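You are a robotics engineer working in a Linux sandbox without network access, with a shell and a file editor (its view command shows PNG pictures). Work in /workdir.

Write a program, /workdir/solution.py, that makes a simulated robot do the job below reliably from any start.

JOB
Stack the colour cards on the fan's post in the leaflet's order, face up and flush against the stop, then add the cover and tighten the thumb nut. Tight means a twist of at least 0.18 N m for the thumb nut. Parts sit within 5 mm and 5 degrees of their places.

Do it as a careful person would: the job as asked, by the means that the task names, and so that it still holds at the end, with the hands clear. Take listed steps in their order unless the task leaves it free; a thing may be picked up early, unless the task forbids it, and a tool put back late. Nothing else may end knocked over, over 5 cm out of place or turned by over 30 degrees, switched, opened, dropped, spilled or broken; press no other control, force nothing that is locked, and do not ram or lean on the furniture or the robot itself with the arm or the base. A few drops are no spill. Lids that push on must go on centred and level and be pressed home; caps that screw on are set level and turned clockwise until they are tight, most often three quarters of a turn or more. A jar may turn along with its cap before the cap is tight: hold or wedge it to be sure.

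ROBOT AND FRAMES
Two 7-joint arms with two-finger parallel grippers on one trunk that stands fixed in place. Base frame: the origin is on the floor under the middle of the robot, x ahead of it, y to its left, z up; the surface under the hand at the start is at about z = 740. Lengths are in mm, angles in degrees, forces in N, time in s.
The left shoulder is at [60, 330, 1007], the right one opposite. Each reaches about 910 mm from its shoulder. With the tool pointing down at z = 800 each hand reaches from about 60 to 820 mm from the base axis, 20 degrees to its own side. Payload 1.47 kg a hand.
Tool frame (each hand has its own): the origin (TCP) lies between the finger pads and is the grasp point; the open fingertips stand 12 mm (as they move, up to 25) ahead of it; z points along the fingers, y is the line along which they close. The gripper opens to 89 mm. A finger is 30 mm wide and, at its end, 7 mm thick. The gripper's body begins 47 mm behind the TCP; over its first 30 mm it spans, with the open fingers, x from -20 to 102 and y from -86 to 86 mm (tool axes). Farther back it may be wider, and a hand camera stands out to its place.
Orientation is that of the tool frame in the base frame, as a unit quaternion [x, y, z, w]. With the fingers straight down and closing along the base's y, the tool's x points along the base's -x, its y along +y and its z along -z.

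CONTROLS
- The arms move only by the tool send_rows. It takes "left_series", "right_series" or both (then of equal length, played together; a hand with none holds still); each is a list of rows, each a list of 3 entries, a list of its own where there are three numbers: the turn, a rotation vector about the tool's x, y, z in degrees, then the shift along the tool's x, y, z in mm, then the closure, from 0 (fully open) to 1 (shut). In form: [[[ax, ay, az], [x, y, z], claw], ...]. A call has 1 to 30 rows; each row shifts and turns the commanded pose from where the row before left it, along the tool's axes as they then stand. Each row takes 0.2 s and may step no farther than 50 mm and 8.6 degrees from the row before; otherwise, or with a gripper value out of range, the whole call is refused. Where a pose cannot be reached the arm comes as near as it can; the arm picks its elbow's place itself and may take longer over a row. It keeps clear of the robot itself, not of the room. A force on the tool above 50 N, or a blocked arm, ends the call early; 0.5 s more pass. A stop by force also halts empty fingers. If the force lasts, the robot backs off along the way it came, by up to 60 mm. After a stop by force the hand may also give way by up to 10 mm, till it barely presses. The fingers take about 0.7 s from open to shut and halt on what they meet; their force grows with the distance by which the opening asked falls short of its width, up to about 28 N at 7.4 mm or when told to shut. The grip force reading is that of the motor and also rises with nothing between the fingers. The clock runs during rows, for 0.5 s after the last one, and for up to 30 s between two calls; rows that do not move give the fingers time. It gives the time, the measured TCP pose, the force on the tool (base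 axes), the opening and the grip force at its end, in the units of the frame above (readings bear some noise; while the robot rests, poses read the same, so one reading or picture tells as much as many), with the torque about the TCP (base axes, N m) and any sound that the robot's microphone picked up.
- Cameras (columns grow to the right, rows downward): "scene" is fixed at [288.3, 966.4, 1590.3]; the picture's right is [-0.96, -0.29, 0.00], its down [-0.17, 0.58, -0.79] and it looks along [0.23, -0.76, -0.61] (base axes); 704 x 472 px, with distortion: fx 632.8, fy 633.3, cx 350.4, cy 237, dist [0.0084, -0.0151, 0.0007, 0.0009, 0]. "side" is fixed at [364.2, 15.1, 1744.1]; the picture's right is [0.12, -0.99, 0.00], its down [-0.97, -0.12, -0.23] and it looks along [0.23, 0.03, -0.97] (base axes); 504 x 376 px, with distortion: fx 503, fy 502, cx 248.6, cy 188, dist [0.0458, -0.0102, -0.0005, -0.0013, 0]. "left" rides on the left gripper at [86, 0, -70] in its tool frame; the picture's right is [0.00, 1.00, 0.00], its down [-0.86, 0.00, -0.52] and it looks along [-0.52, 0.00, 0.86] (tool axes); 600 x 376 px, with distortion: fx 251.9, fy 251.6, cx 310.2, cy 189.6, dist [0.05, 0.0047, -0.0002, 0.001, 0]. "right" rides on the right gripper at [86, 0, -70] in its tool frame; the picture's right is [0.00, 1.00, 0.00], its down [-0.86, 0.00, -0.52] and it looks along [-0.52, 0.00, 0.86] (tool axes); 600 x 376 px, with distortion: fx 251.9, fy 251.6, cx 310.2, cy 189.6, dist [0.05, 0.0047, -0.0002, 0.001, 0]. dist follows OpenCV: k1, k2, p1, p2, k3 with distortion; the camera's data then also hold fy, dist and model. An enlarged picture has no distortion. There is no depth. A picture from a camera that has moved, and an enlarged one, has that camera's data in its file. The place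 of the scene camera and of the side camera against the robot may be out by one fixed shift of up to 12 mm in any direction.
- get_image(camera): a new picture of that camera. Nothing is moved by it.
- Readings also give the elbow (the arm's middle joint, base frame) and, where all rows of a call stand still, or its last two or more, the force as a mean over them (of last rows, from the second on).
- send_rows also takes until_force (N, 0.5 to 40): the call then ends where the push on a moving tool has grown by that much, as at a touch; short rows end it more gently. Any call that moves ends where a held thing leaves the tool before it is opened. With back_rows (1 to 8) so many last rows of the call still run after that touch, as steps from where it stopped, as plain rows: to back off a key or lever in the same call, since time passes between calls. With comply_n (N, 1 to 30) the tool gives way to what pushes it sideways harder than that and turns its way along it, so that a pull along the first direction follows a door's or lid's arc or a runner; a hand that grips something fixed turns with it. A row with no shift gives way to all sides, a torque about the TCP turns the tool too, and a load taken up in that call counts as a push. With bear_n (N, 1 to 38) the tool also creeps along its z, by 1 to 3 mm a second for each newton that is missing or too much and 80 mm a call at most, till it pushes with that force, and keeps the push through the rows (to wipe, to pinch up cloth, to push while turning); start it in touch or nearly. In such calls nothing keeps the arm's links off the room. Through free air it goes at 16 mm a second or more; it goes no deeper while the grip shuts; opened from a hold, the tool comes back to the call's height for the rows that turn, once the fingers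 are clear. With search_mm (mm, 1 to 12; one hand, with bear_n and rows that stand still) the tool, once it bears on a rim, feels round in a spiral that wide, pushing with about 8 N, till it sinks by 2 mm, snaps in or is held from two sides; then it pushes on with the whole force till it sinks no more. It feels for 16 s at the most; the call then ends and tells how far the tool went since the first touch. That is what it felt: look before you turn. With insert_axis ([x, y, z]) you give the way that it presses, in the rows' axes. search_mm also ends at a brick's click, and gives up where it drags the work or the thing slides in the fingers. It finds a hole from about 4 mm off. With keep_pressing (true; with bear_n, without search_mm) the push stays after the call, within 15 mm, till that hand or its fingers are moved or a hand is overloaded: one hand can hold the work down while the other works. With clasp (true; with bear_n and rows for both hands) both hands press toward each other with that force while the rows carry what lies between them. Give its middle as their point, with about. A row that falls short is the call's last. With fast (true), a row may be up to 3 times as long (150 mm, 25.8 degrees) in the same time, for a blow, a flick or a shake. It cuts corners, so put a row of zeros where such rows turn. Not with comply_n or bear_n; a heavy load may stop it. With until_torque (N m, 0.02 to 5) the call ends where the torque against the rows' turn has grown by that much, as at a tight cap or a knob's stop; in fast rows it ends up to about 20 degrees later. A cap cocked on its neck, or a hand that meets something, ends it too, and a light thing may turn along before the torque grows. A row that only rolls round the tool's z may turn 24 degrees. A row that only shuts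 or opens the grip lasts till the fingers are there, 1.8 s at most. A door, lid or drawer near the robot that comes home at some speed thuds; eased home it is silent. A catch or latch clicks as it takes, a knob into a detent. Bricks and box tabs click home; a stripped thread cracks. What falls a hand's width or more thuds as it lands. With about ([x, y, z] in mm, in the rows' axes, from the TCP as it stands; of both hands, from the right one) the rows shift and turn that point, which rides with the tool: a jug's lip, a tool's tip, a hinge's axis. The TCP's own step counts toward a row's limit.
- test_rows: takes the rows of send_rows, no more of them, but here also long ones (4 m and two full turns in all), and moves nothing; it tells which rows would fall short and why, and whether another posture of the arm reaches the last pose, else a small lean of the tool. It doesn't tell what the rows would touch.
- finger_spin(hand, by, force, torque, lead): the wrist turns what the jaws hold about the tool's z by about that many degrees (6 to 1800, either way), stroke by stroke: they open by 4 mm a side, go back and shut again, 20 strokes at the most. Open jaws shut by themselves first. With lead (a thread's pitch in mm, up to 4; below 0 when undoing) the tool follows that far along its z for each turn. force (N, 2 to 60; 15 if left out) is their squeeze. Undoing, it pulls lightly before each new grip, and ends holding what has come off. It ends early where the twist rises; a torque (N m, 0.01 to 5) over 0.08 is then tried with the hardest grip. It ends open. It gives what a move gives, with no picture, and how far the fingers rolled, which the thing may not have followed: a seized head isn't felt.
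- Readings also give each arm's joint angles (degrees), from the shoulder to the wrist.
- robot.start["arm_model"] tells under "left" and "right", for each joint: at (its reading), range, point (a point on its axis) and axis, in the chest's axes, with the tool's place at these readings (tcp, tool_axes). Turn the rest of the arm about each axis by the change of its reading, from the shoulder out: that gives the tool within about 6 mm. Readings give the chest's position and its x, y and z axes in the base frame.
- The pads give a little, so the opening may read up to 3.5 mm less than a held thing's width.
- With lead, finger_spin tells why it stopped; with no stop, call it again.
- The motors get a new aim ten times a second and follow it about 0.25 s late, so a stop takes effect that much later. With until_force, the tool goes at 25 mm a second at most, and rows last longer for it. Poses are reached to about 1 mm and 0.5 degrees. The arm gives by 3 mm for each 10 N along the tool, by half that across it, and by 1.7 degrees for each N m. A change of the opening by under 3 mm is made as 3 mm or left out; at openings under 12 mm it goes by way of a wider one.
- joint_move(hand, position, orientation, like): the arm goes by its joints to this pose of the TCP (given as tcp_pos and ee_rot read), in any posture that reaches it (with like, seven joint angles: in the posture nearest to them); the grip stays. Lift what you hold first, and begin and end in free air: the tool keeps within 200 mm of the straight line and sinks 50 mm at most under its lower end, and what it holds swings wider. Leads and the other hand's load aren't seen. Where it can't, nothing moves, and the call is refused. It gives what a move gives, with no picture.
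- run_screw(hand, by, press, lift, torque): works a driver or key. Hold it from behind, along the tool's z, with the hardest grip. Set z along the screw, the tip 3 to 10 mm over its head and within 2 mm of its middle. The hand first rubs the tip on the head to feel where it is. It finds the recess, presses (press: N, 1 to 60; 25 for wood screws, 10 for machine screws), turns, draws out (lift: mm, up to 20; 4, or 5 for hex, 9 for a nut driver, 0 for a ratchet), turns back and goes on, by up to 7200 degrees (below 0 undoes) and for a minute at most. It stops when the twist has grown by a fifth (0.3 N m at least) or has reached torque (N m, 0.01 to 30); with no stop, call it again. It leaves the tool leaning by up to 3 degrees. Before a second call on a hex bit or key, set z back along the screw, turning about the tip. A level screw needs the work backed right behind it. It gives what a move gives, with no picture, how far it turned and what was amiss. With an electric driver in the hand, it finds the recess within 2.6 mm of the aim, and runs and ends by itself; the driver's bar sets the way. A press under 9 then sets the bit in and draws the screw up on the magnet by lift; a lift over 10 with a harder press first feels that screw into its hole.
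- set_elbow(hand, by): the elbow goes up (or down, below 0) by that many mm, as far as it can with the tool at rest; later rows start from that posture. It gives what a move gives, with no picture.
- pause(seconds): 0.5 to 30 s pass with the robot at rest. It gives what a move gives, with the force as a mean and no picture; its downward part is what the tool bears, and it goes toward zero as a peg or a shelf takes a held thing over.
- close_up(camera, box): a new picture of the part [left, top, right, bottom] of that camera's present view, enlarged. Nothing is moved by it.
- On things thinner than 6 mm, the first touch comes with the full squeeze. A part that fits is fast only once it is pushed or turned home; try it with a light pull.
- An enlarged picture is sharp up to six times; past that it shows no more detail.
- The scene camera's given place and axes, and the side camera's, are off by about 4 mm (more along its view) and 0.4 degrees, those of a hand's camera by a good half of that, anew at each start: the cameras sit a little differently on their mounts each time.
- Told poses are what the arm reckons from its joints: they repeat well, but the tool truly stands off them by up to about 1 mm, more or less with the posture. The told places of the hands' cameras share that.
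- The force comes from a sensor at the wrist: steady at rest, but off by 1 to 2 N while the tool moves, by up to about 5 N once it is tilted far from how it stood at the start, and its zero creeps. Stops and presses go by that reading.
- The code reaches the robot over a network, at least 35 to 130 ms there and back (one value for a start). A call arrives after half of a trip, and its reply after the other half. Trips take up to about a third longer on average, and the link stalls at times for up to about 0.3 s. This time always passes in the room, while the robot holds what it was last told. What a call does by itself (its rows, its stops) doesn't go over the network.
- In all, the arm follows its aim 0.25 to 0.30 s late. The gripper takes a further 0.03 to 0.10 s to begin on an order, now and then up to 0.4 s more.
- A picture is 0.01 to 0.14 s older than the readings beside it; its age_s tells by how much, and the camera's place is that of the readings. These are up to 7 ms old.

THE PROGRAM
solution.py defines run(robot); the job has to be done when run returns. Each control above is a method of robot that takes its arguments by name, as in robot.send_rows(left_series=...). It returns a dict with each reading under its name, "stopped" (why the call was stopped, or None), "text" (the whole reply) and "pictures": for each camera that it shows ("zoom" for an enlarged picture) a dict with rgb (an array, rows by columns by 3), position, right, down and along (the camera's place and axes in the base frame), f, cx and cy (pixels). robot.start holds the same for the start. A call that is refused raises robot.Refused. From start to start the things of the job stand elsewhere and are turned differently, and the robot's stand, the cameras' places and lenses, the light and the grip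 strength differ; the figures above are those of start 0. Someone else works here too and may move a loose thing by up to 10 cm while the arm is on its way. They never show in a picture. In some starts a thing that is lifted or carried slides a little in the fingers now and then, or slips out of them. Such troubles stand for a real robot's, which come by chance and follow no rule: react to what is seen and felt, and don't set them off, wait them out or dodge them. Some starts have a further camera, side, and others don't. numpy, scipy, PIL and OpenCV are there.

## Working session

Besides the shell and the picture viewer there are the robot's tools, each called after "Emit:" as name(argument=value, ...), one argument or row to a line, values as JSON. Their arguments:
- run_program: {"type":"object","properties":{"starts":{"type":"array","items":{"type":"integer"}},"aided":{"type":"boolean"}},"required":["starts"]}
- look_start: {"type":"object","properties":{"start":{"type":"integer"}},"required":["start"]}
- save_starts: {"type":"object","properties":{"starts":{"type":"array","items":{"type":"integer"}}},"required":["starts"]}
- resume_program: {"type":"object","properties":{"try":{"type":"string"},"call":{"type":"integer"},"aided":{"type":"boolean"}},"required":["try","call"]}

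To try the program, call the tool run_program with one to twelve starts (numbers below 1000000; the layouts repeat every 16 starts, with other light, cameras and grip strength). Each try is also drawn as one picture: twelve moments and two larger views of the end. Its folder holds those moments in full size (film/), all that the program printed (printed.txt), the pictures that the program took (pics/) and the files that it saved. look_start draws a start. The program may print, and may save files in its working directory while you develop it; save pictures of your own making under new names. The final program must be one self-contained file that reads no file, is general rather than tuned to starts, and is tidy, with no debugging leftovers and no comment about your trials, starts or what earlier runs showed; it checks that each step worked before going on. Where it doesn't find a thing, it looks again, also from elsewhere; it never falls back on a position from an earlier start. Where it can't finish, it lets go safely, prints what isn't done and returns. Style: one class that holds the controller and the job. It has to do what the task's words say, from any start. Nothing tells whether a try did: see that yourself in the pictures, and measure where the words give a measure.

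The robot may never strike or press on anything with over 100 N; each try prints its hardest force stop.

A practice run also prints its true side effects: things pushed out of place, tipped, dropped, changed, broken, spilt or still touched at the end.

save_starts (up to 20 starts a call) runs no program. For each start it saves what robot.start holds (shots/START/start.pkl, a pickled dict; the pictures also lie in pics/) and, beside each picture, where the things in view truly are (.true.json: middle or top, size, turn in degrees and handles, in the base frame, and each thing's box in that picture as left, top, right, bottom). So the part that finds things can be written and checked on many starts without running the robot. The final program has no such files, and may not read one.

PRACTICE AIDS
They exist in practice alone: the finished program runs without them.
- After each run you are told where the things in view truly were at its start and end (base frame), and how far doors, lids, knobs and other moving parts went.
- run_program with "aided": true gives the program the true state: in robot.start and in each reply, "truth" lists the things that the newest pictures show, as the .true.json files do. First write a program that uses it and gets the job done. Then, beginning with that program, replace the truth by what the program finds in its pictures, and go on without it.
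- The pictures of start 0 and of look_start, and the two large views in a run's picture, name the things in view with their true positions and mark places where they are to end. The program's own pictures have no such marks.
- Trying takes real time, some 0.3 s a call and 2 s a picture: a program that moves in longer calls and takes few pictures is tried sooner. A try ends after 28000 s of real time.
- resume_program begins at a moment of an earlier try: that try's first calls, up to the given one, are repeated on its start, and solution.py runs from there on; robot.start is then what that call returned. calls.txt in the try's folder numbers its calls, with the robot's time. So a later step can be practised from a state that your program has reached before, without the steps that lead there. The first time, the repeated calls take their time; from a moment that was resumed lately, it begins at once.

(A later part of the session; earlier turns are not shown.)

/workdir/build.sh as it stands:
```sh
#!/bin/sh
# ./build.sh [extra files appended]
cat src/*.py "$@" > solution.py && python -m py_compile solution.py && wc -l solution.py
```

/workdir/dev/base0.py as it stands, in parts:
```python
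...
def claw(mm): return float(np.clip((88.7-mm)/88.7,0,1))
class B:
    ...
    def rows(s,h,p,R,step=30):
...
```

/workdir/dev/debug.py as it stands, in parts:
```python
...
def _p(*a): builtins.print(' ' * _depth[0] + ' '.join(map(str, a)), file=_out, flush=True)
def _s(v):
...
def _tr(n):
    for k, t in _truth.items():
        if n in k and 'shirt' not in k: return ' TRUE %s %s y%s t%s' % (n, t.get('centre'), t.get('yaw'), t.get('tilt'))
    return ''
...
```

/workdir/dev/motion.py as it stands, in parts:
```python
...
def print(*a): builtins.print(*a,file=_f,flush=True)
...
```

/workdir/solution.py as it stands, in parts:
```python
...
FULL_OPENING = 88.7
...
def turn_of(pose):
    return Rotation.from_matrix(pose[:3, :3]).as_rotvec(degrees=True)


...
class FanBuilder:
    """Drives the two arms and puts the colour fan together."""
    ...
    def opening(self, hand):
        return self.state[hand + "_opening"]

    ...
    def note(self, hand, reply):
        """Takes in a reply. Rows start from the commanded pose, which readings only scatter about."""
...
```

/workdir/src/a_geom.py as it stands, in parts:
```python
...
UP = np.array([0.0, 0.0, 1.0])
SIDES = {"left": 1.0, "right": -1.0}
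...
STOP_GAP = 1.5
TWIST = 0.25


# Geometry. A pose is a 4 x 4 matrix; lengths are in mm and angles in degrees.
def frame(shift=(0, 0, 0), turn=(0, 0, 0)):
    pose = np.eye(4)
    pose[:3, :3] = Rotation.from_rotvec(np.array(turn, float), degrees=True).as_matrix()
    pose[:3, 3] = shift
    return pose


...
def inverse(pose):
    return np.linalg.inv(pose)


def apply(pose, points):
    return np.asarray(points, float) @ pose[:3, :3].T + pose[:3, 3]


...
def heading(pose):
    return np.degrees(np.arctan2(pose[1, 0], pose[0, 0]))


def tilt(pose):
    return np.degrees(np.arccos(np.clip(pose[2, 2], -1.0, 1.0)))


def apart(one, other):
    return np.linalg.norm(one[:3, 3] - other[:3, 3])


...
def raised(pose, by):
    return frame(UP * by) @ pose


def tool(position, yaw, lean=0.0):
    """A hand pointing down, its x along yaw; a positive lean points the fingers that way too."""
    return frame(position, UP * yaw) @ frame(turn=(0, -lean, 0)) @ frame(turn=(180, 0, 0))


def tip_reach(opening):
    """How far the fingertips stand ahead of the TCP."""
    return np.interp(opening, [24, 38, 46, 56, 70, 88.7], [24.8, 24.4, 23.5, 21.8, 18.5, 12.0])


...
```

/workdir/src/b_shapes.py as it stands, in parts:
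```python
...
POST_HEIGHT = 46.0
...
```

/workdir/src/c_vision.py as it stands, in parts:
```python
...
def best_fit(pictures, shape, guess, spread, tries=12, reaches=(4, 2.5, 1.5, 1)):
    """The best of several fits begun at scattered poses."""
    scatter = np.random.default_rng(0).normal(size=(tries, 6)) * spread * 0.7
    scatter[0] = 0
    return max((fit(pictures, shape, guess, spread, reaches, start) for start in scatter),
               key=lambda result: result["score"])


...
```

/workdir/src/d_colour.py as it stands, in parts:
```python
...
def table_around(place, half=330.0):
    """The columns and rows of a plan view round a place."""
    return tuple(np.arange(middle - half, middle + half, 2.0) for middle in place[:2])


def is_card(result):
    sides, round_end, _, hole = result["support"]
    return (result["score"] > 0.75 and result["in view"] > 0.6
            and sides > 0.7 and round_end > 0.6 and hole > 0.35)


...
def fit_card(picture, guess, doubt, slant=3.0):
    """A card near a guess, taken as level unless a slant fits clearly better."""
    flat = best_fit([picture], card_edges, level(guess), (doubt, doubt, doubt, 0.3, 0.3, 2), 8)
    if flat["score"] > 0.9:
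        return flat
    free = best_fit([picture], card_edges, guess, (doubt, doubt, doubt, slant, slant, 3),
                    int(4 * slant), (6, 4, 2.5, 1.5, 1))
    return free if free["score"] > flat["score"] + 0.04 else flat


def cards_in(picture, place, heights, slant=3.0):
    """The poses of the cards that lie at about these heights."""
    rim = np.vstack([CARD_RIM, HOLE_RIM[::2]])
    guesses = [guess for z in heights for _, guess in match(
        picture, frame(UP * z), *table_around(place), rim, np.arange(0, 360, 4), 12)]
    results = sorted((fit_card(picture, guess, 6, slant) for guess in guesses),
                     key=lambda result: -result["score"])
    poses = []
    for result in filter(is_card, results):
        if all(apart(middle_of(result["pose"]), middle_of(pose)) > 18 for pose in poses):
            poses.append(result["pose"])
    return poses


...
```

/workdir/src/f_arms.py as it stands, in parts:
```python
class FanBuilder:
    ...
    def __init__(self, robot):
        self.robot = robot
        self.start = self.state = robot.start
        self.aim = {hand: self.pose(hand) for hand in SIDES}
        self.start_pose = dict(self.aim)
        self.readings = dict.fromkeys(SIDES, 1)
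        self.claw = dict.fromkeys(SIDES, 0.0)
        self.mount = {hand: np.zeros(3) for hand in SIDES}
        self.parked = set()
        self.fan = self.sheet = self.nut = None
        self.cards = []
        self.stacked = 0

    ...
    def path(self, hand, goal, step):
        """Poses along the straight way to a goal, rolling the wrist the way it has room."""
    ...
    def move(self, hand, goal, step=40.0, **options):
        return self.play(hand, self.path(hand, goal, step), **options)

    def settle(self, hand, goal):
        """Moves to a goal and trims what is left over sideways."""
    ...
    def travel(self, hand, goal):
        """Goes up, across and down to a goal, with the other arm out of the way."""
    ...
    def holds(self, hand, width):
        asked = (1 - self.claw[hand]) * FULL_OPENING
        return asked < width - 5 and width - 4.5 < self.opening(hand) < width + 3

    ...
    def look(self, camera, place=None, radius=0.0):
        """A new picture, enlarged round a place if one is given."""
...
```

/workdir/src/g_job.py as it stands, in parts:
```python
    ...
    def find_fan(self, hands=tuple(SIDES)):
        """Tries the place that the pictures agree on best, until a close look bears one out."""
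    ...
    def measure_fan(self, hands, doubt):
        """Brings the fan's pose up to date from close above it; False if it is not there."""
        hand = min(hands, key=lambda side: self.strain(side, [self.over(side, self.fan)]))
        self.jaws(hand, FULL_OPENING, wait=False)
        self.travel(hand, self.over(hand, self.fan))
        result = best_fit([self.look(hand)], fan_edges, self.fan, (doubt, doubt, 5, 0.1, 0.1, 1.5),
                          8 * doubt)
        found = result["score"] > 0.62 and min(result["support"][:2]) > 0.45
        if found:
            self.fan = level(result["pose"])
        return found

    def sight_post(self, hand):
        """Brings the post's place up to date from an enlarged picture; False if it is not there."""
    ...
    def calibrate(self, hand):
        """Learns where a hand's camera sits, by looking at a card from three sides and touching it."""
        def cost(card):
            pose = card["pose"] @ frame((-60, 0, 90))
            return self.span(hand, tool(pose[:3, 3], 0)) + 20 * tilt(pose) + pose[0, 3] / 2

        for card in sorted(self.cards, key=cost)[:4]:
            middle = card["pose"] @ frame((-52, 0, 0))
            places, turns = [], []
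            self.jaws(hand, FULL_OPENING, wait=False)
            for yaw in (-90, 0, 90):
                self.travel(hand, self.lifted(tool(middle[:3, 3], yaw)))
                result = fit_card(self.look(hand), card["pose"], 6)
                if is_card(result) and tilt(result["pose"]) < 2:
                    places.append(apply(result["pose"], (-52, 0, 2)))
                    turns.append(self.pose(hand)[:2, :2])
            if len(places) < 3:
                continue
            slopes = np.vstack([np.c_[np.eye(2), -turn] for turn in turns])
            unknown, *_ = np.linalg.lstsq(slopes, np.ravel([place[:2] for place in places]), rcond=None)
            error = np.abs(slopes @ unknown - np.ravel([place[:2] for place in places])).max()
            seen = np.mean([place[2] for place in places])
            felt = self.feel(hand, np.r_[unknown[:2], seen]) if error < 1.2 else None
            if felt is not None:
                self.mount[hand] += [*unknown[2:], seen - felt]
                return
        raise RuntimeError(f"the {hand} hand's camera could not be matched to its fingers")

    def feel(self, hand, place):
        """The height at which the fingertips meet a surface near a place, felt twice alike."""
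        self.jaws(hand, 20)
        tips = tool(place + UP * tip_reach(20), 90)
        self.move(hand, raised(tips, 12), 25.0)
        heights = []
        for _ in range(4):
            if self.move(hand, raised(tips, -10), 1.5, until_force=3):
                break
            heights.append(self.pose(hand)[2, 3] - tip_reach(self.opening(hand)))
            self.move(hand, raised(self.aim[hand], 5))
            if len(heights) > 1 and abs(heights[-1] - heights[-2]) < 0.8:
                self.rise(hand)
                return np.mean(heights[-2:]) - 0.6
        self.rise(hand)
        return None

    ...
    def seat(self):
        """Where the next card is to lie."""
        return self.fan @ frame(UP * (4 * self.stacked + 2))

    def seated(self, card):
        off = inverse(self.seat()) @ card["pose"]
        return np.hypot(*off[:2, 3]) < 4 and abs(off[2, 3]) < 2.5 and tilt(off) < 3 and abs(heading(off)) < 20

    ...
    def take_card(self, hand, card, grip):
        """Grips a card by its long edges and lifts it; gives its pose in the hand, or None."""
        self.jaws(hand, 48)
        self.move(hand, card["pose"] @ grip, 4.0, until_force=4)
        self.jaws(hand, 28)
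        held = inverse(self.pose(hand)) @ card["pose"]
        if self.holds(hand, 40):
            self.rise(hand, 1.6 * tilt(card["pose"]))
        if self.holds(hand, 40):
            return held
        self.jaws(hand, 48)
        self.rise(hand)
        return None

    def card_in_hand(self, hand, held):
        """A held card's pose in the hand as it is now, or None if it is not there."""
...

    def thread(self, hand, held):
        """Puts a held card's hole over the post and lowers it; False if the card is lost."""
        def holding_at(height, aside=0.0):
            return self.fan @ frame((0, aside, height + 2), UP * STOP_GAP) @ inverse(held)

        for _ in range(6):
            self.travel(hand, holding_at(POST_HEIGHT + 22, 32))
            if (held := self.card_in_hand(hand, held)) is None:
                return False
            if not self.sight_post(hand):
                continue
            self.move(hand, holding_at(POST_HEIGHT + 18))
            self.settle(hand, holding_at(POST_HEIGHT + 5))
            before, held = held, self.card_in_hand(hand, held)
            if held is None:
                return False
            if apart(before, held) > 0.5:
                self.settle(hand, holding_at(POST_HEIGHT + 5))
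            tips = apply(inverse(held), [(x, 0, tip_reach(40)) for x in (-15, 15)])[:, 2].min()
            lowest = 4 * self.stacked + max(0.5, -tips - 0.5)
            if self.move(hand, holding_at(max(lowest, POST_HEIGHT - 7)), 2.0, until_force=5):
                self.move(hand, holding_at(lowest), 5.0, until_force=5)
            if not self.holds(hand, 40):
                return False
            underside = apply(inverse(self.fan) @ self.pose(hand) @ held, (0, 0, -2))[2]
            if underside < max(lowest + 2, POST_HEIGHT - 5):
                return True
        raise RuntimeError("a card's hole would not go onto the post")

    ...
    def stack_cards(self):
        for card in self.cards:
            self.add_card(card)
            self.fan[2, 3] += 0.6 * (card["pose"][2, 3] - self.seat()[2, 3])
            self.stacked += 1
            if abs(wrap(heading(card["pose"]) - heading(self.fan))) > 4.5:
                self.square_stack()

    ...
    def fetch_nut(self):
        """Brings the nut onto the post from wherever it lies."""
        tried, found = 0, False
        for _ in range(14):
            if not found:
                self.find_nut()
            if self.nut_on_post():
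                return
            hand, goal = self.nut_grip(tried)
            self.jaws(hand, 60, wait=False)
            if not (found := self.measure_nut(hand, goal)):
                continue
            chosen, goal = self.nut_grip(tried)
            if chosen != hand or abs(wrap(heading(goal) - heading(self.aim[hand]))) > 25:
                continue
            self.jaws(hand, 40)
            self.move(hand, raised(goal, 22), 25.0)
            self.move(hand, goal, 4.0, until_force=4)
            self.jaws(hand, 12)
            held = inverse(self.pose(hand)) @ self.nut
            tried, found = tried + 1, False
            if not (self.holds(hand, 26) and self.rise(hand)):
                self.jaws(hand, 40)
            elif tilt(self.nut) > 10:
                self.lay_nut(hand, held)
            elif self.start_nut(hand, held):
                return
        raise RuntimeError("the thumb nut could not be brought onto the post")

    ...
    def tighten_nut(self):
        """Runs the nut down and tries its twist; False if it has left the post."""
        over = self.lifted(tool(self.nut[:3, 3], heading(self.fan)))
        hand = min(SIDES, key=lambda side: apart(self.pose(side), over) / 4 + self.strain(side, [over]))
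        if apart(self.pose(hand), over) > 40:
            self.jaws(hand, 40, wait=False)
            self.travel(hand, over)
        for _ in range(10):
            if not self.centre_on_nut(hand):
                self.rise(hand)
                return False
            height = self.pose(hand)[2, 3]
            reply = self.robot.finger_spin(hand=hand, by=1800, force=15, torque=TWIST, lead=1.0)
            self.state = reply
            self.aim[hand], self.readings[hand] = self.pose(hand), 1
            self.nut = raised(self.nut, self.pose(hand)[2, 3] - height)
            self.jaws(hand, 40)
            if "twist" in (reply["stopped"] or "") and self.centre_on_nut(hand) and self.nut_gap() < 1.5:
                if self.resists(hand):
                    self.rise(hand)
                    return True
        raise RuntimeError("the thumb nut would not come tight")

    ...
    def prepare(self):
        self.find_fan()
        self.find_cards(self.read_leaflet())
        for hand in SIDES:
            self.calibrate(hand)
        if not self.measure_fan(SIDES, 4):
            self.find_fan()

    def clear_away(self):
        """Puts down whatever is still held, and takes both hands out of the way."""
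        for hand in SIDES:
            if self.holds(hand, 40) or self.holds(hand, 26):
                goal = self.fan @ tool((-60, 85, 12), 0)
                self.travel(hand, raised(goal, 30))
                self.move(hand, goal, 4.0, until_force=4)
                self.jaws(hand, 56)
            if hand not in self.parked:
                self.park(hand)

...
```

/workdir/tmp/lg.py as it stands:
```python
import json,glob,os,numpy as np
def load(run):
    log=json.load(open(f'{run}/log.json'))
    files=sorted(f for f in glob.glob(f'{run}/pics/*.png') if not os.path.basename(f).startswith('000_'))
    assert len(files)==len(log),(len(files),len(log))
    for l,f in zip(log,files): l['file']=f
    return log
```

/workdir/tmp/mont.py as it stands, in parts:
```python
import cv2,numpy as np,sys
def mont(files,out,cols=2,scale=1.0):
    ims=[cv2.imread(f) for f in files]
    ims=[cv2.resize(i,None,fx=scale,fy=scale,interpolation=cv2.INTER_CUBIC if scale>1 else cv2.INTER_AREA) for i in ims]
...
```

View /workdir/tmp/a.png

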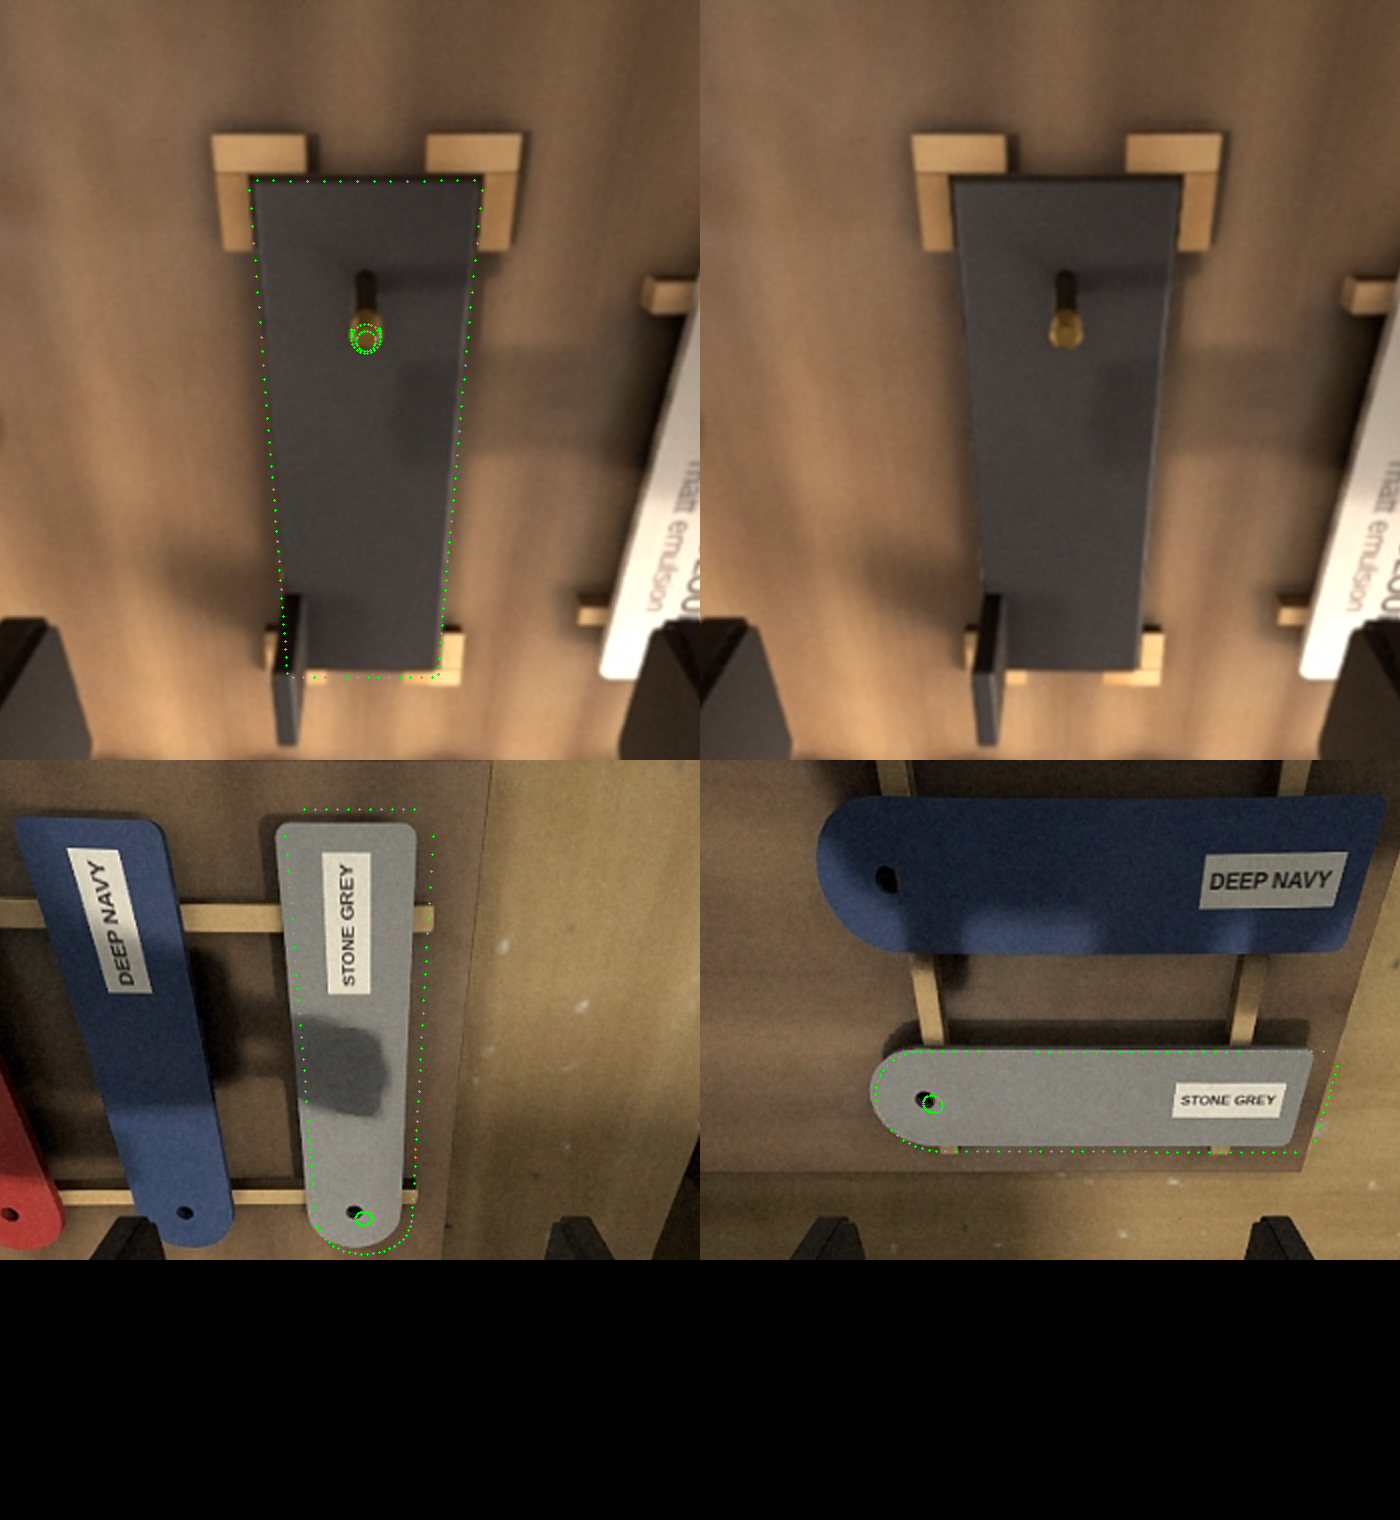

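```bash
cd /workdir && for s in 0 3 4 5 6 7 9 10 13 15; do echo "== $s"; sed -n '/^stack_cards/,$p' runs/013_start$s/out.txt | grep -E "find_card|spot_card|thread -> False|-> None$|! |pinch|lay_nut|spin|resists|False" | grep -v "add_card -> None\|square_stack -> None\|stack_cards -> None\|fetch_nut -> None" | cut -c1-170; done | head -150
```

```text
== 0
 pinch[-50 -0.5 43] -> 42.8
 pinch[-124 3.5 44] -> 47.3
  ! 395.7 left at <580.3 80.4 830.1 h17.9 t179.9> aim <580.2 79.9 837.5 h90.0 t180.0> op 25.7 F [-3.1, -0.1, 3.0]  [] J [4.9, 31.6, 24.2, 100.2, -15.8, 51.7, 53.8]
 spin 462.7 None 1130.0 7 [580.1, 81.2, 828.1] [0.3, 1.0, 0.3]
 spin 527.6 None 900.0 6 [579.9, 79.8, 826.1] [0.2, 0.7, 0.0]
 spin 554.7 the twist at the wrist rose to the torque asked for 99.0 3 [580.1, 79.4, 825.5] [-0.1, 0.4, 0.6]
  ! 559.8 left at <580.0 79.8 825.5 h-107.1 t179.7> aim <579.9 79.6 825.2 h-145.3 t179.8> op 24.0 F [-0.4, 1.0, 0.8] stopped in row 3 (left hand): the torque grew by the 
 resists[left] -> True
== 3
 pinch[-50 -0.5 43] -> 42.8
 pinch[-124 3.5 44] -> 47.2
 lay_nut [left <-6.2 -0.1 18.3 h172.7 t147.2>] t=397
  ! 405.1 left at <441.1 24.0 781.3 h-45.0 t147.1> aim <441.2 24.0 773.2 h-45.0 t147.2> op 24.0 F [-0.8, -0.5, 1.0] stopped in row 10 (left hand): the force on the tool c
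 lay_nut -> None nut<444.5 20.8 762.6 h141.1 t0.0> gap -42.4 TRUE nut [444.0, 21.0, 759.0] y112.0 t0
  ! 436.4 left at <531.0 80.1 829.9 h18.2 t179.6> aim <529.9 80.5 836.6 h89.9 t180.0> op 24.0 F [-0.6, 0.0, 3.3]  [] J [52.5, 23.9, -26.5, 112.5, 14.4, 46.5, 36.2]
 spin 504.1 None 1140.0 7 [529.6, 79.7, 827.9] [-0.4, 0.0, 0.1]
 spin 569.3 None 900.0 6 [529.7, 80.6, 823.6] [-0.5, 0.3, 0.0]
 spin 597.6 the twist at the wrist rose to the torque asked for 85.0 3 [531.1, 81.1, 824.0] [-0.7, 0.4, 0.0]
  ! 605.3 left at <530.0 80.4 824.0 h-136.1 t179.8> aim <529.8 80.5 823.7 h-175.2 t179.9> op 24.5 F [-0.8, 0.5, 0.5] stopped in row 3 (left hand): the torque grew by the 
 resists[left] -> True
== 4
   ! 151.5 left at <631.9 27.4 788.9 h92.3 t179.8> aim <631.8 27.9 788.9 h92.3 t179.9> op 39.9 F [0.2, -0.1, 0.3] stopped in row 6 (left hand): the force on the tool chan
 pinch[-50 -0.5 43] -> 42.7
 pinch[-124 3.5 44] -> 47.6
  ! 387.2 left at <630.8 80.4 829.3 h18.6 t179.6> aim <630.3 80.8 835.8 h90.4 t179.9> op 25.5 F [0.1, -0.5, 2.4]  [] J [8.2, 39.3, 20.1, 87.0, -15.2, 56.0, 51.2]
 spin 454.3 None 1130.0 7 [628.9, 80.8, 827.3] [0.4, 0.1, 0.0]
 spin 516.2 None 890.0 6 [629.3, 81.9, 824.9] [0.6, 0.1, -0.2]
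 spin 544.3 the twist at the wrist rose to the torque asked for 85.0 3 [629.5, 80.7, 823.8] [0.7, -0.2, -0.3]
  ! 549.5 left at <630.1 81.1 823.9 h-148.6 t179.8> aim <630.1 81.0 823.8 h173.1 t180.0> op 24.1 F [0.0, -0.2, 0.1] stopped in row 3 (left hand): the torque grew by the a
 resists[left] -> True
== 5
   ! 253.4 right at <631.8 126.7 848.5 h91.2 t171.8> aim <631.7 124.4 844.7 h91.1 t171.9> op 40.0 F [-0.5, 0.5, 1.4]  [] J [36.8, 62.3, -0.4, 42.1, 7.4, 70.9, -56.7]
   ! 254.5 right at <631.0 122.2 828.2 h91.1 t172.1> aim <631.7 124.4 831.7 h91.1 t171.9> op 40.0 F [0.2, 0.1, 0.3]  [] J [36.6, 61.8, -0.4, 46.2, 7.4, 67.5, -57.2]
 pinch[-50 -0.5 43] -> 42.8
 pinch[-124 3.5 44] -> 47.2
  ! 369.7 left at <630.0 178.4 829.9 h17.9 t179.7> aim <630.0 178.3 837.2 h89.7 t180.0> op 25.5 F [-2.0, 0.4, 3.6]  [] J [-3.6, 33.3, 22.1, 97.1, -15.1, 52.3, 42.3]
 spin 436.8 None 1120.0 7 [628.2, 179.2, 828.4] [0.5, 0.2, -0.4]
 spin 501.6 None 900.0 6 [628.8, 179.5, 824.7] [0.4, 0.4, -0.1]
 spin 530.0 the twist at the wrist rose to the torque asked for 86.0 3 [629.3, 179.2, 825.1] [0.2, 0.2, -0.5]
  ! 537.1 left at <629.7 179.6 824.8 h-135.0 t179.7> aim <629.0 179.9 824.7 h-173.5 t179.9> op 24.0 F [1.6, -1.0, -0.2] stopped in row 3 (left hand): the torque grew by t
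 resists[left] -> True
== 6
   ! 173.8 left at <482.6 78.1 815.0 h91.5 t179.7> aim <482.2 78.4 790.6 h91.6 t180.0> op 39.7 F [0.2, 0.0, 0.1] stopped in row 3 (left hand): the force on the tool chang
 pinch[-50 -0.5 43] -> 42.8
 pinch[-124 3.5 44] -> 47.1
  ! 392.3 left at <481.3 130.0 830.2 h17.9 t180.0> aim <481.0 129.5 836.4 h90.0 t180.0> op 25.7 F [-3.0, -0.6, 5.3]  [] J [-4.5, 12.7, 30.3, 127.9, -9.6, 41.5, 50.3]
 spin 461.6 None 1140.0 7 [480.3, 130.0, 827.1] [0.0, 0.1, 0.3]
 spin 524.5 None 900.0 6 [481.7, 129.4, 824.1] [-0.3, 0.1, 0.2]
 spin 551.2 the twist at the wrist rose to the torque asked for 61.0 2 [481.5, 130.2, 824.4] [-0.3, 0.2, 0.2]
  ! 557.6 left at <480.2 129.8 824.6 h-55.1 t179.7> aim <480.6 130.0 824.7 h-92.7 t179.9> op 23.9 F [-1.4, 0.0, 0.6] stopped in row 3 (left hand): the torque grew by the 
 resists[left] -> True
== 7
 pinch[-50 -0.5 43] -> 42.9
 pinch[-124 3.5 44] -> 47.3
  ! 386.5 left at <629.5 30.3 829.5 h18.1 t179.8> aim <630.9 29.5 836.3 h90.4 t180.0> op 24.1 F [-2.4, 0.2, 3.9]  [] J [12.4, 44.3, 21.8, 78.8, -17.4, 60.3, 55.3]
 spin 455.9 None 1130.0 7 [629.5, 30.9, 825.2] [-0.1, -0.3, 0.1]
 spin 521.6 None 890.0 6 [630.5, 30.3, 823.2] [0.1, -0.1, 0.2]
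 spin 550.0 the twist at the wrist rose to the torque asked for 85.0 3 [630.9, 30.6, 823.4] [-0.2, 0.1, 0.4]
  ! 555.4 left at <630.8 30.4 823.7 h-129.4 t179.9> aim <630.8 30.6 823.5 h-167.5 t179.9> op 24.1 F [-0.3, 0.5, 0.3] stopped in row 3 (left hand): the torque grew by the 
 resists[left] -> True
== 9
   ! 164.2 left at <581.4 38.0 784.9 h90.5 t179.6> aim <580.7 38.4 779.1 h90.7 t179.9> op 48.1 F [-0.6, 0.6, 0.3] stopped in row 7 (left hand): the force on the tool chan
 pinch[-50 -0.5 43] -> 42.8
 pinch[-124 3.5 44] -> 47.1
  ! 434.4 left at <579.6 78.7 832.6 h17.5 t179.9> aim <580.2 78.0 838.5 h89.6 t180.0> op 23.9 F [-1.2, 1.4, 2.5]  [] J [3.0, 31.8, 26.6, 100.2, -17.5, 52.0, 54.6]
 spin 505.1 None 1130.0 7 [580.6, 79.6, 825.9] [-0.4, 0.6, 0.1]
 spin 571.8 None 900.0 6 [578.7, 80.0, 823.8] [-0.3, 0.5, 0.1]
 spin 597.1 the twist at the wrist rose to the torque asked for 85.0 3 [579.4, 78.9, 824.1] [-0.6, 0.6, 0.1]
  ! 603.4 left at <579.0 78.5 824.9 h-131.3 t179.9> aim <578.6 78.3 824.6 h-169.7 t180.0> op 23.9 F [-0.8, 0.9, 0.3] stopped in row 3 (left hand): the torque grew by the 
 resists[left] -> True
== 10
   ! 157.5 left at <532.4 -72.9 813.6 h91.5 t179.5> aim <532.0 -72.8 789.7 h91.8 t179.9> op 40.1 F [0.2, 0.0, -0.7] stopped in row 2 (left hand): the force on the tool ch
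 pinch[-50 -0.5 43] -> 42.8
 pinch[-124 3.5 44] -> 47.6
  ! 371.4 right at <530.1 -19.1 830.6 h17.7 t179.9> aim <530.1 -19.8 837.5 h89.8 t179.9> op 24.1 F [-2.0, -0.5, 4.1]  [] J [26.5, 27.0, 7.9, 104.5, -4.9, 48.8, 19.0]
 spin 440.1 None 1070.0 7 [531.1, -18.9, 828.2] [0.1, 0.3, -0.4]
 spin 506.6 None 900.0 6 [529.5, -19.6, 826.0] [0.3, -0.1, -0.2]
 spin 536.9 the twist at the wrist rose to the torque asked for 146.0 3 [530.0, -19.1, 824.2] [-0.1, 0.2, -0.2]
  ! 542.5 right at <530.1 -19.3 824.2 h-77.1 t179.9> aim <530.0 -19.3 824.4 h-115.5 t179.9> op 24.1 F [-0.7, 0.4, -0.2] stopped in row 3 (right hand): the torque grew by 
 resists[right] -> True
== 13
   ! 145.1 left at <582.8 39.8 782.7 h91.8 t179.7> aim <582.5 40.0 776.9 h91.6 t179.9> op 48.3 F [0.3, 0.8, 0.5] stopped in row 7 (left hand): the force on the tool chang
   ! 157.7 left at <582.1 39.2 784.2 h91.5 t179.8> aim <581.7 39.4 784.4 h91.4 t179.8> op 40.0 F [0.6, 0.2, 0.1] stopped in row 8 (left hand): the force on the tool chang
 pinch[-50 -0.5 43] -> 42.9
 pinch[-124 3.5 44] -> 47.2
  ! 444.4 left at <580.0 80.6 828.0 h18.5 t179.5> aim <580.3 80.8 835.9 h90.5 t180.0> op 25.9 F [-0.4, -1.7, 2.5]  [] J [5.1, 31.3, 23.8, 101.1, -15.6, 50.5, 54.2]
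 spin 511.1 None 1130.0 7 [579.9, 79.3, 824.5] [0.2, 0.3, -0.6]
 spin 576.3 None 900.0 6 [580.5, 81.3, 823.7] [0.2, 0.5, -0.5]
 spin 603.2 the twist at the wrist rose to the torque asked for 121.0 3 [580.1, 78.9, 823.0] [0.0, 0.5, -0.5]
  ! 610.9 left at <580.7 81.1 823.9 h-105.6 t179.8> aim <580.6 80.7 824.0 h-143.8 t179.9> op 24.0 F [0.0, 0.7, -0.2] stopped in row 3 (left hand): the torque grew by the 
 resists[left] -> True
== 15
  ! 309.8 left at <730.0 79.1 849.0 h89.8 t172.1> aim <730.7 79.5 853.0 h89.7 t172.0> op 59.6 F [0.2, -0.1, -1.2]  [] J [12.1, 59.9, 14.2, 46.9, -5.0, 71.7, 110.2]
 pinch[-50 -0.5 43] -> 42.8
 pinch[-124 3.5 44] -> 47.6
  ! 371.4 left at <630.3 129.8 830.4 h17.5 t179.8> aim <630.6 129.3 837.7 h89.4 t179.9> op 25.2 F [-2.6, 0.2, 3.8]  [] J [1.9, 36.1, 21.7, 92.3, -15.4, 54.6, 46.2]
 spin 437.7 None 1120.0 7 [629.5, 130.8, 828.1] [0.4, -0.1, 0.1]
 spin 517.0 the twist at the wrist rose to the torque asked for 993.0 8 [630.2, 131.0, 823.8] [0.0, 0.0, 0.1]
  ! 523.8 left at <629.2 130.9 824.0 h-66.7 t179.7> aim <629.0 130.4 824.2 h-105.1 t179.9> op 24.0 F [-0.6, 0.2, 0.5] stopped in row 3 (left hand): the torque grew by the
 resists[left] -> True
```

```bash
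cd /workdir
grep -il "slip\|left the" runs/0*/printed.txt runs/0*/calls.txt runs/0*/out.txt 2>/dev/null; for f in $(grep -il "slip\|left the" runs/011*/*.txt); do grep -i -h "slip\|left the" $f | cut -c1-300 | head -3; done; grep -n "253.4\|254.5" runs/013_start5/calls.txt | cut -c1-300
```

```text
runs/011_start22/out.txt
   182.3 right [481.5  46.  847.9] far 0.5 op 29.9 F [-0.2, 0.2, 0.0] stopped in row 6 (right hand): the held thing left the tool; the commanded pose is now the [] [33.5, 25.7, 9.3, 103.3, -5.0, 51.3, -47.0]
189:189 253.4 s send_rows
190:190 254.5 s send_rows
```

```bash
cd /workdir && grep -n -B8 -A8 "left the tool" runs/011_start22/out.txt | cut -c1-260; python3 - <<'EOF'
import sys; sys.path.insert(0,'tmp')
from vl import *
L=load('runs/011_start22')
ims=[]
for i,l in enumerate(L):
    if 170<l.get('time',0)<200: print(i,l['tag'],l['time'],[(t['name'][:6],t['centre'],t['yaw'],t.get('tilt')) for t in l['truth'] if 'card' in t['name']])
EOF
```

```text
34-   grip 40.0 expected [-8.2  0.3 18. ] lift [-7.9  0.6 17.6] -90.0 0 40.0
35-   post [-7.9  0.5 18.2] -88.0 0 40.0
36-   167.2 left [480.5  77.9 800.4] far 4.5 op 40.0 F [0.3, 0.3, 0.7] stopped in row 7 (left hand): the force on the tool changed by as much as was asked; the c [] [6.0, 20.4, 25.5, 123.0, -13.7, 39.5, 131.1]
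37-   down [-9.   0.5 18.4] -90.0 0 40.0
38-   placed [481.0, 69.0, 779.0] -90.0 0
39-red 0 right 0 8 span 518 169.4
40-   home left 173.2 [-18.5, -14.9, 0.5, 133.8, 0.1, 61.0, 71.9]
41-   grip 40.0 expected [-7.8 -0.1 18.6] lift [-7.5  0.6 18.3] -90.0 0 40.0
42:   182.3 right [481.5  46.  847.9] far 0.5 op 29.9 F [-0.2, 0.2, 0.0] stopped in row 6 (right hand): the held thing left the tool; the commanded pose is now the [] [33.5, 25.7, 9.3, 103.3, -5.0, 51.3, -47.0]
43-   post [-7.2  1.3 64.9] -82.0 0 29.9
44-   LOST {'name': 'red colour card', 'centre': [483.0, 39.0, 783.0], 'size': [160.0, 40.0, 4.0], 'yaw': -82.0, 'tilt': 0, 'foot_top_z': [781.0, 785.0]}
45-red 1 left 0 8 span 444 182.3
46-   home right 186.9 [11.1, -18.4, -7.3, 136.7, -2.6, 61.9, -84.6]
47-   grip 40.0 expected [-7.7  0.1 21.1] lift [-8.4  0.5 20.5] -82.0 3 40.0
48-   post [-7.7  0.3 20.6] -88.0 3 40.0
49-   down [-7.8  0.8 20.4] -90.0 3 40.0
50-   placed [480.0, 70.0, 783.0] -90.0 0
44 hover 175.2 [('blue c', [480.0, 69.0, 763.0], -90.0, 0), ('teal c', [480.0, 69.0, 767.0], -90.0, 0), ('green ', [480.0, 69.0, 771.0], -90.0, 0), ('yellow', [480.0, 70.0, 775.0], -90.0, 0), ('orange', [481.0, 69.0, 779.0], -90.0, 0), ('red co', [526.0, -155.0, 763.0], -90.0, 0), ('pink c', [454.0, 295.0, 763.0], -90.0, 0), ('grey c', [382.0, -155.0, 763.0], -90.0, 0)]
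45 near 176.6 [('blue c', [480.0, 69.0, 763.0], -90.0, 0), ('teal c', [480.0, 69.0, 767.0], -90.0, 0), ('green ', [480.0, 69.0, 771.0], -90.0, 0), ('yellow', [480.0, 70.0, 775.0], -90.0, 0), ('orange', [481.0, 69.0, 779.0], -90.0, 0), ('red co', [526.0, -155.0, 763.0], -90.0, 0), ('pink c', [454.0, 295.0, 763.0], -90.0, 0), ('grey c', [382.0, -155.0, 763.0], -90.0, 0)]
46 lift 180.4 [('blue c', [480.0, 69.0, 763.0], -90.0, 0), ('teal c', [480.0, 69.0, 767.0], -90.0, 0), ('green ', [480.0, 69.0, 771.0], -90.0, 0), ('yellow', [480.0, 70.0, 775.0], -90.0, 0), ('orange', [481.0, 69.0, 779.0], -90.0, 0), ('red co', [527.0, -155.0, 832.0], -90.0, 0), ('pink c', [454.0, 295.0, 763.0], -90.0, 0), ('grey c', [382.0, -155.0, 763.0], -90.0, 0)]
47 post 182.3 [('blue c', [480.0, 69.0, 763.0], -90.0, 0), ('teal c', [480.0, 69.0, 767.0], -90.0, 0), ('green ', [480.0, 69.0, 771.0], -90.0, 0), ('yellow', [480.0, 70.0, 775.0], -90.0, 0), ('orange', [481.0, 70.0, 779.0], -90.0, 0), ('red co', [483.0, 39.0, 783.0], -82.0, 0), ('pink c', [454.0, 295.0, 763.0], -90.0, 0), ('grey c', [382.0, -155.0, 763.0], -90.0, 0)]
48 lost 182.3 [('blue c', [480.0, 69.0, 763.0], -90.0, 0), ('teal c', [480.0, 69.0, 767.0], -90.0, 0), ('green ', [480.0, 69.0, 771.0], -90.0, 0), ('yellow', [480.0, 70.0, 775.0], -90.0, 0), ('orange', [481.0, 70.0, 779.0], -90.0, 0), ('red co', [483.0, 39.0, 783.0], -82.0, 0), ('pink c', [454.0, 295.0, 763.0], -90.0, 0), ('grey c', [382.0, -155.0, 763.0], -90.0, 0)]
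49 hover 189.7 [('blue c', [480.0, 69.0, 763.0], -90.0, 0), ('teal c', [480.0, 69.0, 767.0], -90.0, 0), ('green ', [480.0, 69.0, 771.0], -90.0, 0), ('yellow', [480.0, 70.0, 775.0], -90.0, 0), ('orange', [481.0, 70.0, 779.0], -90.0, 0), ('red co', [483.0, 39.0, 783.0], -82.0, 0), ('pink c', [454.0, 295.0, 763.0], -90.0, 0), ('grey c', [382.0, -155.0, 763.0], -90.0, 0)]
50 near 190.9 [('blue c', [480.0, 69.0, 763.0], -90.0, 0), ('teal c', [480.0, 69.0, 767.0], -90.0, 0), ('green ', [480.0, 69.0, 771.0], -90.0, 0), ('yellow', [480.0, 70.0, 775.0], -90.0, 0), ('orange', [481.0, 70.0, 779.0], -90.0, 0), ('red co', [483.0, 39.0, 783.0], -82.0, 0), ('pink c', [454.0, 295.0, 763.0], -90.0, 0), ('grey c', [382.0, -155.0, 763.0], -90.0, 0)]
51 lift 194.9 [('blue c', [480.0, 69.0, 763.0], -90.0, 0), ('teal c', [480.0, 69.0, 767.0], -90.0, 0), ('green ', [479.0, 69.0, 771.0], -90.0, 0), ('yellow', [480.0, 69.0, 775.0], -90.0, 0), ('orange', [480.0, 69.0, 779.0], -89.0, 0), ('red co', [483.0, 39.0, 840.0], -82.0, 3), ('pink c', [454.0, 295.0, 763.0], -90.0, 0), ('grey c', [382.0, -155.0, 763.0], -90.0, 0)]
52 post 196.1 [('blue c', [480.0, 69.0, 763.0], -90.0, 0), ('teal c', [480.0, 69.0, 767.0], -90.0, 0), ('green ', [479.0, 69.0, 771.0], -90.0, 0), ('yellow', [480.0, 69.0, 775.0], -90.0, 0), ('orange', [480.0, 69.0, 779.0], -89.0, 0), ('red co', [482.0, 38.0, 829.0], -88.0, 3), ('pink c', [454.0, 295.0, 763.0], -90.0, 0), ('grey c', [382.0, -155.0, 763.0], -90.0, 0)]
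53 post 196.1 [('blue c', [480.0, 69.0, 763.0], -90.0, 0), ('teal c', [480.0, 69.0, 767.0], -90.0, 0), ('green ', [479.0, 69.0, 771.0], -90.0, 0), ('yellow', [480.0, 69.0, 775.0], -90.0, 0), ('orange', [480.0, 69.0, 779.0], -89.0, 0), ('red co', [482.0, 38.0, 829.0], -88.0, 3), ('pink c', [454.0, 295.0, 763.0], -90.0, 0), ('grey c', [382.0, -155.0, 763.0], -90.0, 0)]
```

```bash
cd /workdir && python3 - <<'EOF'
p='src/f_arms.py'; s=open(p).read()
s=s.replace('''        self.state = reply
        pose, aim = self.pose(hand), self.aim[hand]
        arrived = not reply["stopped"] and apart(pose, aim) < 4
''','''        self.state, aim = reply, self.aim[hand]
        pose = self.pose(hand)
        while not reply["stopped"] and apart(pose, aim) > 1.5:
            before, self.state = pose, self.robot.pause(seconds=0.5)
            if apart(before, pose := self.pose(hand)) < 0.3:
                break
        arrived = not reply["stopped"] and apart(pose, aim) < 4
''')
s=s.replace('''        self.fan = self.sheet = self.nut = None
''','''        self.fan = self.sheet = self.nut = self.taken_at = None
''')
open(p,'w').write(s)

p='src/d_colour.py'; s=open(p).read()
s=s.replace('''def cards_in(picture, place, heights, slant=3.0):''','''def cards_in(picture, place, heights, slant=3.0, half=330.0):''')
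s=s.replace('''*table_around(place), rim, np.arange(0, 360, 4), 12)]''','''*table_around(place, half), rim, np.arange(0, 360, 4), 12)]''')
s=s.replace('''    if flat["score"] > 0.9:
''','''    if flat["score"] > 0.9 or not slant:
''')
open(p,'w').write(s)

p='src/g_job.py'; s=open(p).read()
s=s.replace('''                result = fit_card(self.look(hand), card["pose"], 6)
                if is_card(result) and tilt(result["pose"]) < 2:
                    places.append(apply(result["pose"], (-52, 0, 2)))
                    turns.append(self.pose(hand)[:2, :2])
''','''                for pose in cards_in(self.look(hand), middle[:3, 3], [middle[2, 3]], 0, 120):
                    if apart(pose, card["pose"]) < 25:
                        places.append(apply(pose, (-52, 0, 2)))
                        turns.append(self.pose(hand)[:2, :2])
''')
s=s.replace('''            felt = self.feel(hand, np.r_[unknown[:2], seen]) if error < 1.2 else None
''','''            felt = self.feel(hand, np.r_[unknown[:2], seen], 90) if error < 1.5 else None
''')
s=s.replace('''    def feel(self, hand, place):''','''    def feel(self, hand, place, yaw):''')
s=s.replace('''        tips = tool(place + UP * tip_reach(20), 90)
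        self.move(hand, raised(tips, 12), 25.0)
''','''        tips = tool(place + UP * tip_reach(20), yaw)
        self.travel(hand, raised(tips, 14))
''')
s=s.replace("raised(tips, -10), 1.5, until_force=3)","raised(tips, -14), 1.5, until_force=3)")
s=s.replace('''        result = best_fit([self.look(hand)], fan_edges, self.fan, (doubt, doubt, 5, 0.1, 0.1, 1.5),
                          8 * doubt)
''','''        spread = (doubt, doubt, 0.01 if self.height_felt else 5, 0.1, 0.1, 1.5)
        result = best_fit([self.look(hand)], fan_edges, self.fan, spread, 8 * doubt)
''')
s=s.replace('''        if not self.measure_fan(SIDES, 4):
            self.find_fan()
''','''        if not self.measure_fan(SIDES, 6):
            self.find_fan()
        hand, = set(SIDES) - self.parked
        height = self.feel(hand, apply(self.fan, (-50, 0, 0)), heading(self.fan))
        if height is None:
            raise RuntimeError("the fan's back could not be felt")
        self.fan[2, 3], self.height_felt = height, True
        if not self.measure_fan([hand], 3):
            self.find_fan()
''')
s=s.replace('''            self.fan[2, 3] += 0.6 * (card["pose"][2, 3] - self.seat()[2, 3])
''','')
s=s.replace("abs(off[2, 3]) < 2.5 and","abs(off[2, 3]) < 3 and")
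a=s.index("    def thread("); b=s.index("            if not self.sight_post(hand):",a)
s=s[:a]+'''    def beside_post(self, hand, held):
        """Where to hold a card's hole, off the post, so that the camera sees the post past it."""
        camera = apply(inverse(self.start_pose[hand]), self.start["pictures"][hand]["position"])
        eye = apply(inverse(held), camera)
        back = 28 + (28 - eye[0]) * 24 / eye[2]
        return (-back, 0) if apply(held, (back, 0, -24))[0] < camera[0] else (0, 32)

    def thread(self, hand, held):
        """Puts a held card's hole over the post and lowers it; False if the card is lost."""
        def holding_at(height, shift):
            return self.fan @ frame((*shift, height + 2), UP * STOP_GAP) @ inverse(held)

        for shift in NUDGES:
            self.travel(hand, holding_at(POST_HEIGHT + 22, self.beside_post(hand, held)))
            if (held := self.card_in_hand(hand, held)) is None:
                return False
'''+s[b:]
s=s.replace("self.move(hand, holding_at(POST_HEIGHT + 18))\n            self.settle(hand, holding_at(POST_HEIGHT + 5))","self.move(hand, holding_at(POST_HEIGHT + 18, shift))\n            self.settle(hand, holding_at(POST_HEIGHT + 5, shift))")
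s=s.replace("                self.settle(hand, holding_at(POST_HEIGHT + 5))","                self.settle(hand, holding_at(POST_HEIGHT + 5, shift))")
s=s.replace("holding_at(max(lowest, POST_HEIGHT - 7)), 2.0","holding_at(max(lowest, POST_HEIGHT - 7), shift), 2.0")
s=s.replace("self.move(hand, holding_at(lowest), 5.0, until_force=5)","self.move(hand, holding_at(lowest, (0, 0)), 5.0, until_force=5)")
s=s.replace('''        held = inverse(self.pose(hand)) @ card["pose"]
        if self.holds(hand, 40):
''','''        held = inverse(self.pose(hand)) @ card["pose"]
        if apart(card["pose"], self.seat()) > 100:
            self.taken_at = self.pose(hand)
        if self.holds(hand, 40):
''')
s=s.replace('''            tried, found = tried + 1, False
''','''            tried, found, self.taken_at = tried + 1, False, self.pose(hand)
''')
s=s.replace('''                goal = self.fan @ tool((-60, 85, 12), 0)
                self.travel(hand, raised(goal, 30))
                self.move(hand, goal, 4.0, until_force=4)
''','''                self.travel(hand, raised(self.taken_at, 30))
                self.move(hand, self.taken_at, 4.0, until_force=4)
''')
open(p,'w').write(s)
p='src/f_arms.py'; s=open(p).read()
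s=s.replace('''        self.cards = []
''','''        self.height_felt = False
        self.cards = []
''')
open(p,'w').write(s)
p='src/a_geom.py'; s=open(p).read()
s=s.replace("TWIST = 0.25\n","TWIST = 0.25\nNUDGES = ((0, 0), (0, 0), (1.4, 0), (-1.4, 0), (0, 1.4), (0, -1.4), (0, 0), (0, 0))\n")
open(p,'w').write(s)
EOF
grep -n "pause\|note(" src/*.py; sed -n '/def thread/,/def add_card/p' src/g_job.py
```

```text
src/f_arms.py:49:    def note(self, hand, reply):
src/f_arms.py:54:            before, self.state = pose, self.robot.pause(seconds=0.5)
src/f_arms.py:89:            if not self.note(hand, self.robot.send_rows(**{hand + "_series": rows}, **options)):
src/f_arms.py:142:            self.note(hand, reply)
src/g_job.py:426:            self.note(hand, self.robot.send_rows(**{hand + "_series": rows}, bear_n=4, about=held[:3, 3].tolist()))
    def thread(self, hand, held):
        """Puts a held card's hole over the post and lowers it; False if the card is lost."""
        def holding_at(height, shift):
            return self.fan @ frame((*shift, height + 2), UP * STOP_GAP) @ inverse(held)

        for shift in NUDGES:
            self.travel(hand, holding_at(POST_HEIGHT + 22, self.beside_post(hand, held)))
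            if (held := self.card_in_hand(hand, held)) is None:
                return False
            if not self.sight_post(hand):
                continue
            self.move(hand, holding_at(POST_HEIGHT + 18, shift))
            self.settle(hand, holding_at(POST_HEIGHT + 5, shift))
            before, held = held, self.card_in_hand(hand, held)
            if held is None:
                return False
            if apart(before, held) > 0.5:
                self.settle(hand, holding_at(POST_HEIGHT + 5, shift))
            tips = apply(inverse(held), [(x, 0, tip_reach(40)) for x in (-15, 15)])[:, 2].min()
            lowest = 4 * self.stacked + max(0.5, -tips - 0.5)
            if self.move(hand, holding_at(max(lowest, POST_HEIGHT - 7), shift), 2.0, until_force=5):
                self.move(hand, holding_at(lowest, (0, 0)), 5.0, until_force=5)
            if not self.holds(hand, 40):
                return False
            underside = apply(inverse(self.fan) @ self.pose(hand) @ held, (0, 0, -2))[2]
            if underside < max(lowest + 2, POST_HEIGHT - 5):
                return True
        raise RuntimeError("a card's hole would not go onto the post")

    def add_card(self, card):
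```

```bash
cd /workdir && cat > dev/fault.py <<'EOF'


# ---- practice only: drops things on purpose to exercise the recovery ----
_rng = [None]; _done = set()
P_CARD, P_NUT = 0.3, 0.8
_play = FanBuilder.play
def _play2(self, hand, poses, **options):
    if _rng[0] is None: _rng[0] = np.random.default_rng(int(abs(sum(self.start['left_tcp_pos']) * 100 + self.start['pictures']['left']['rgb'].sum())) % 100000)
    rng = _rng[0]
    names = [f.name for f in traceback.extract_stack()]
    if 'travel' in names and ('thread' in names or 'start_nut' in names) and 'find_fan' not in names and len(poses) > 1 and self.stacked not in _done \
            and np.linalg.norm(poses[-1][:2, 3] - self.aim[hand][:2, 3]) > 30 and (self.holds(hand, 40) or self.holds(hand, 26)):
        _done.add(self.stacked)
        if rng.random() < (P_CARD if self.stacked < 9 else P_NUT):
            k = int(rng.integers(1, len(poses) + 1)); rows = []
            wide = float(1 - (self.opening(hand) + 8) / FULL_OPENING)
            for i, pose in enumerate(poses[:k]):
                change = inverse(self.aim[hand]) @ pose
                rows.append([turn_of(change).tolist(), change[:3, 3].tolist(), wide if i >= k - 2 else self.claw[hand]]); self.aim[hand] = pose
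            self.note(hand, self.robot.send_rows(**{hand + '_series': rows[:30]}))
            _play(self, hand, [self.aim[hand]] * 3)
            self.robot.get_image(camera='scene')
            _p('** DROP %d at %d/%d %s' % (self.stacked, k, len(poses), _s(self.pose(hand))) + _tr((_NAMES + ['nut'])[self.stacked]))
            return False
    return _play(self, hand, poses, **options)
FanBuilder.play = _play2
EOF
sed -i 's|^cat src/\*.py.*|cat src/*.py "$@" > solution.py|' build.sh; cat build.sh; ./build.sh dev/debug.py dev/fault.py && python3 -c "import solution"
```

```text
#!/bin/sh
# ./build.sh [extra files appended]
cat src/*.py "$@" > solution.py
```

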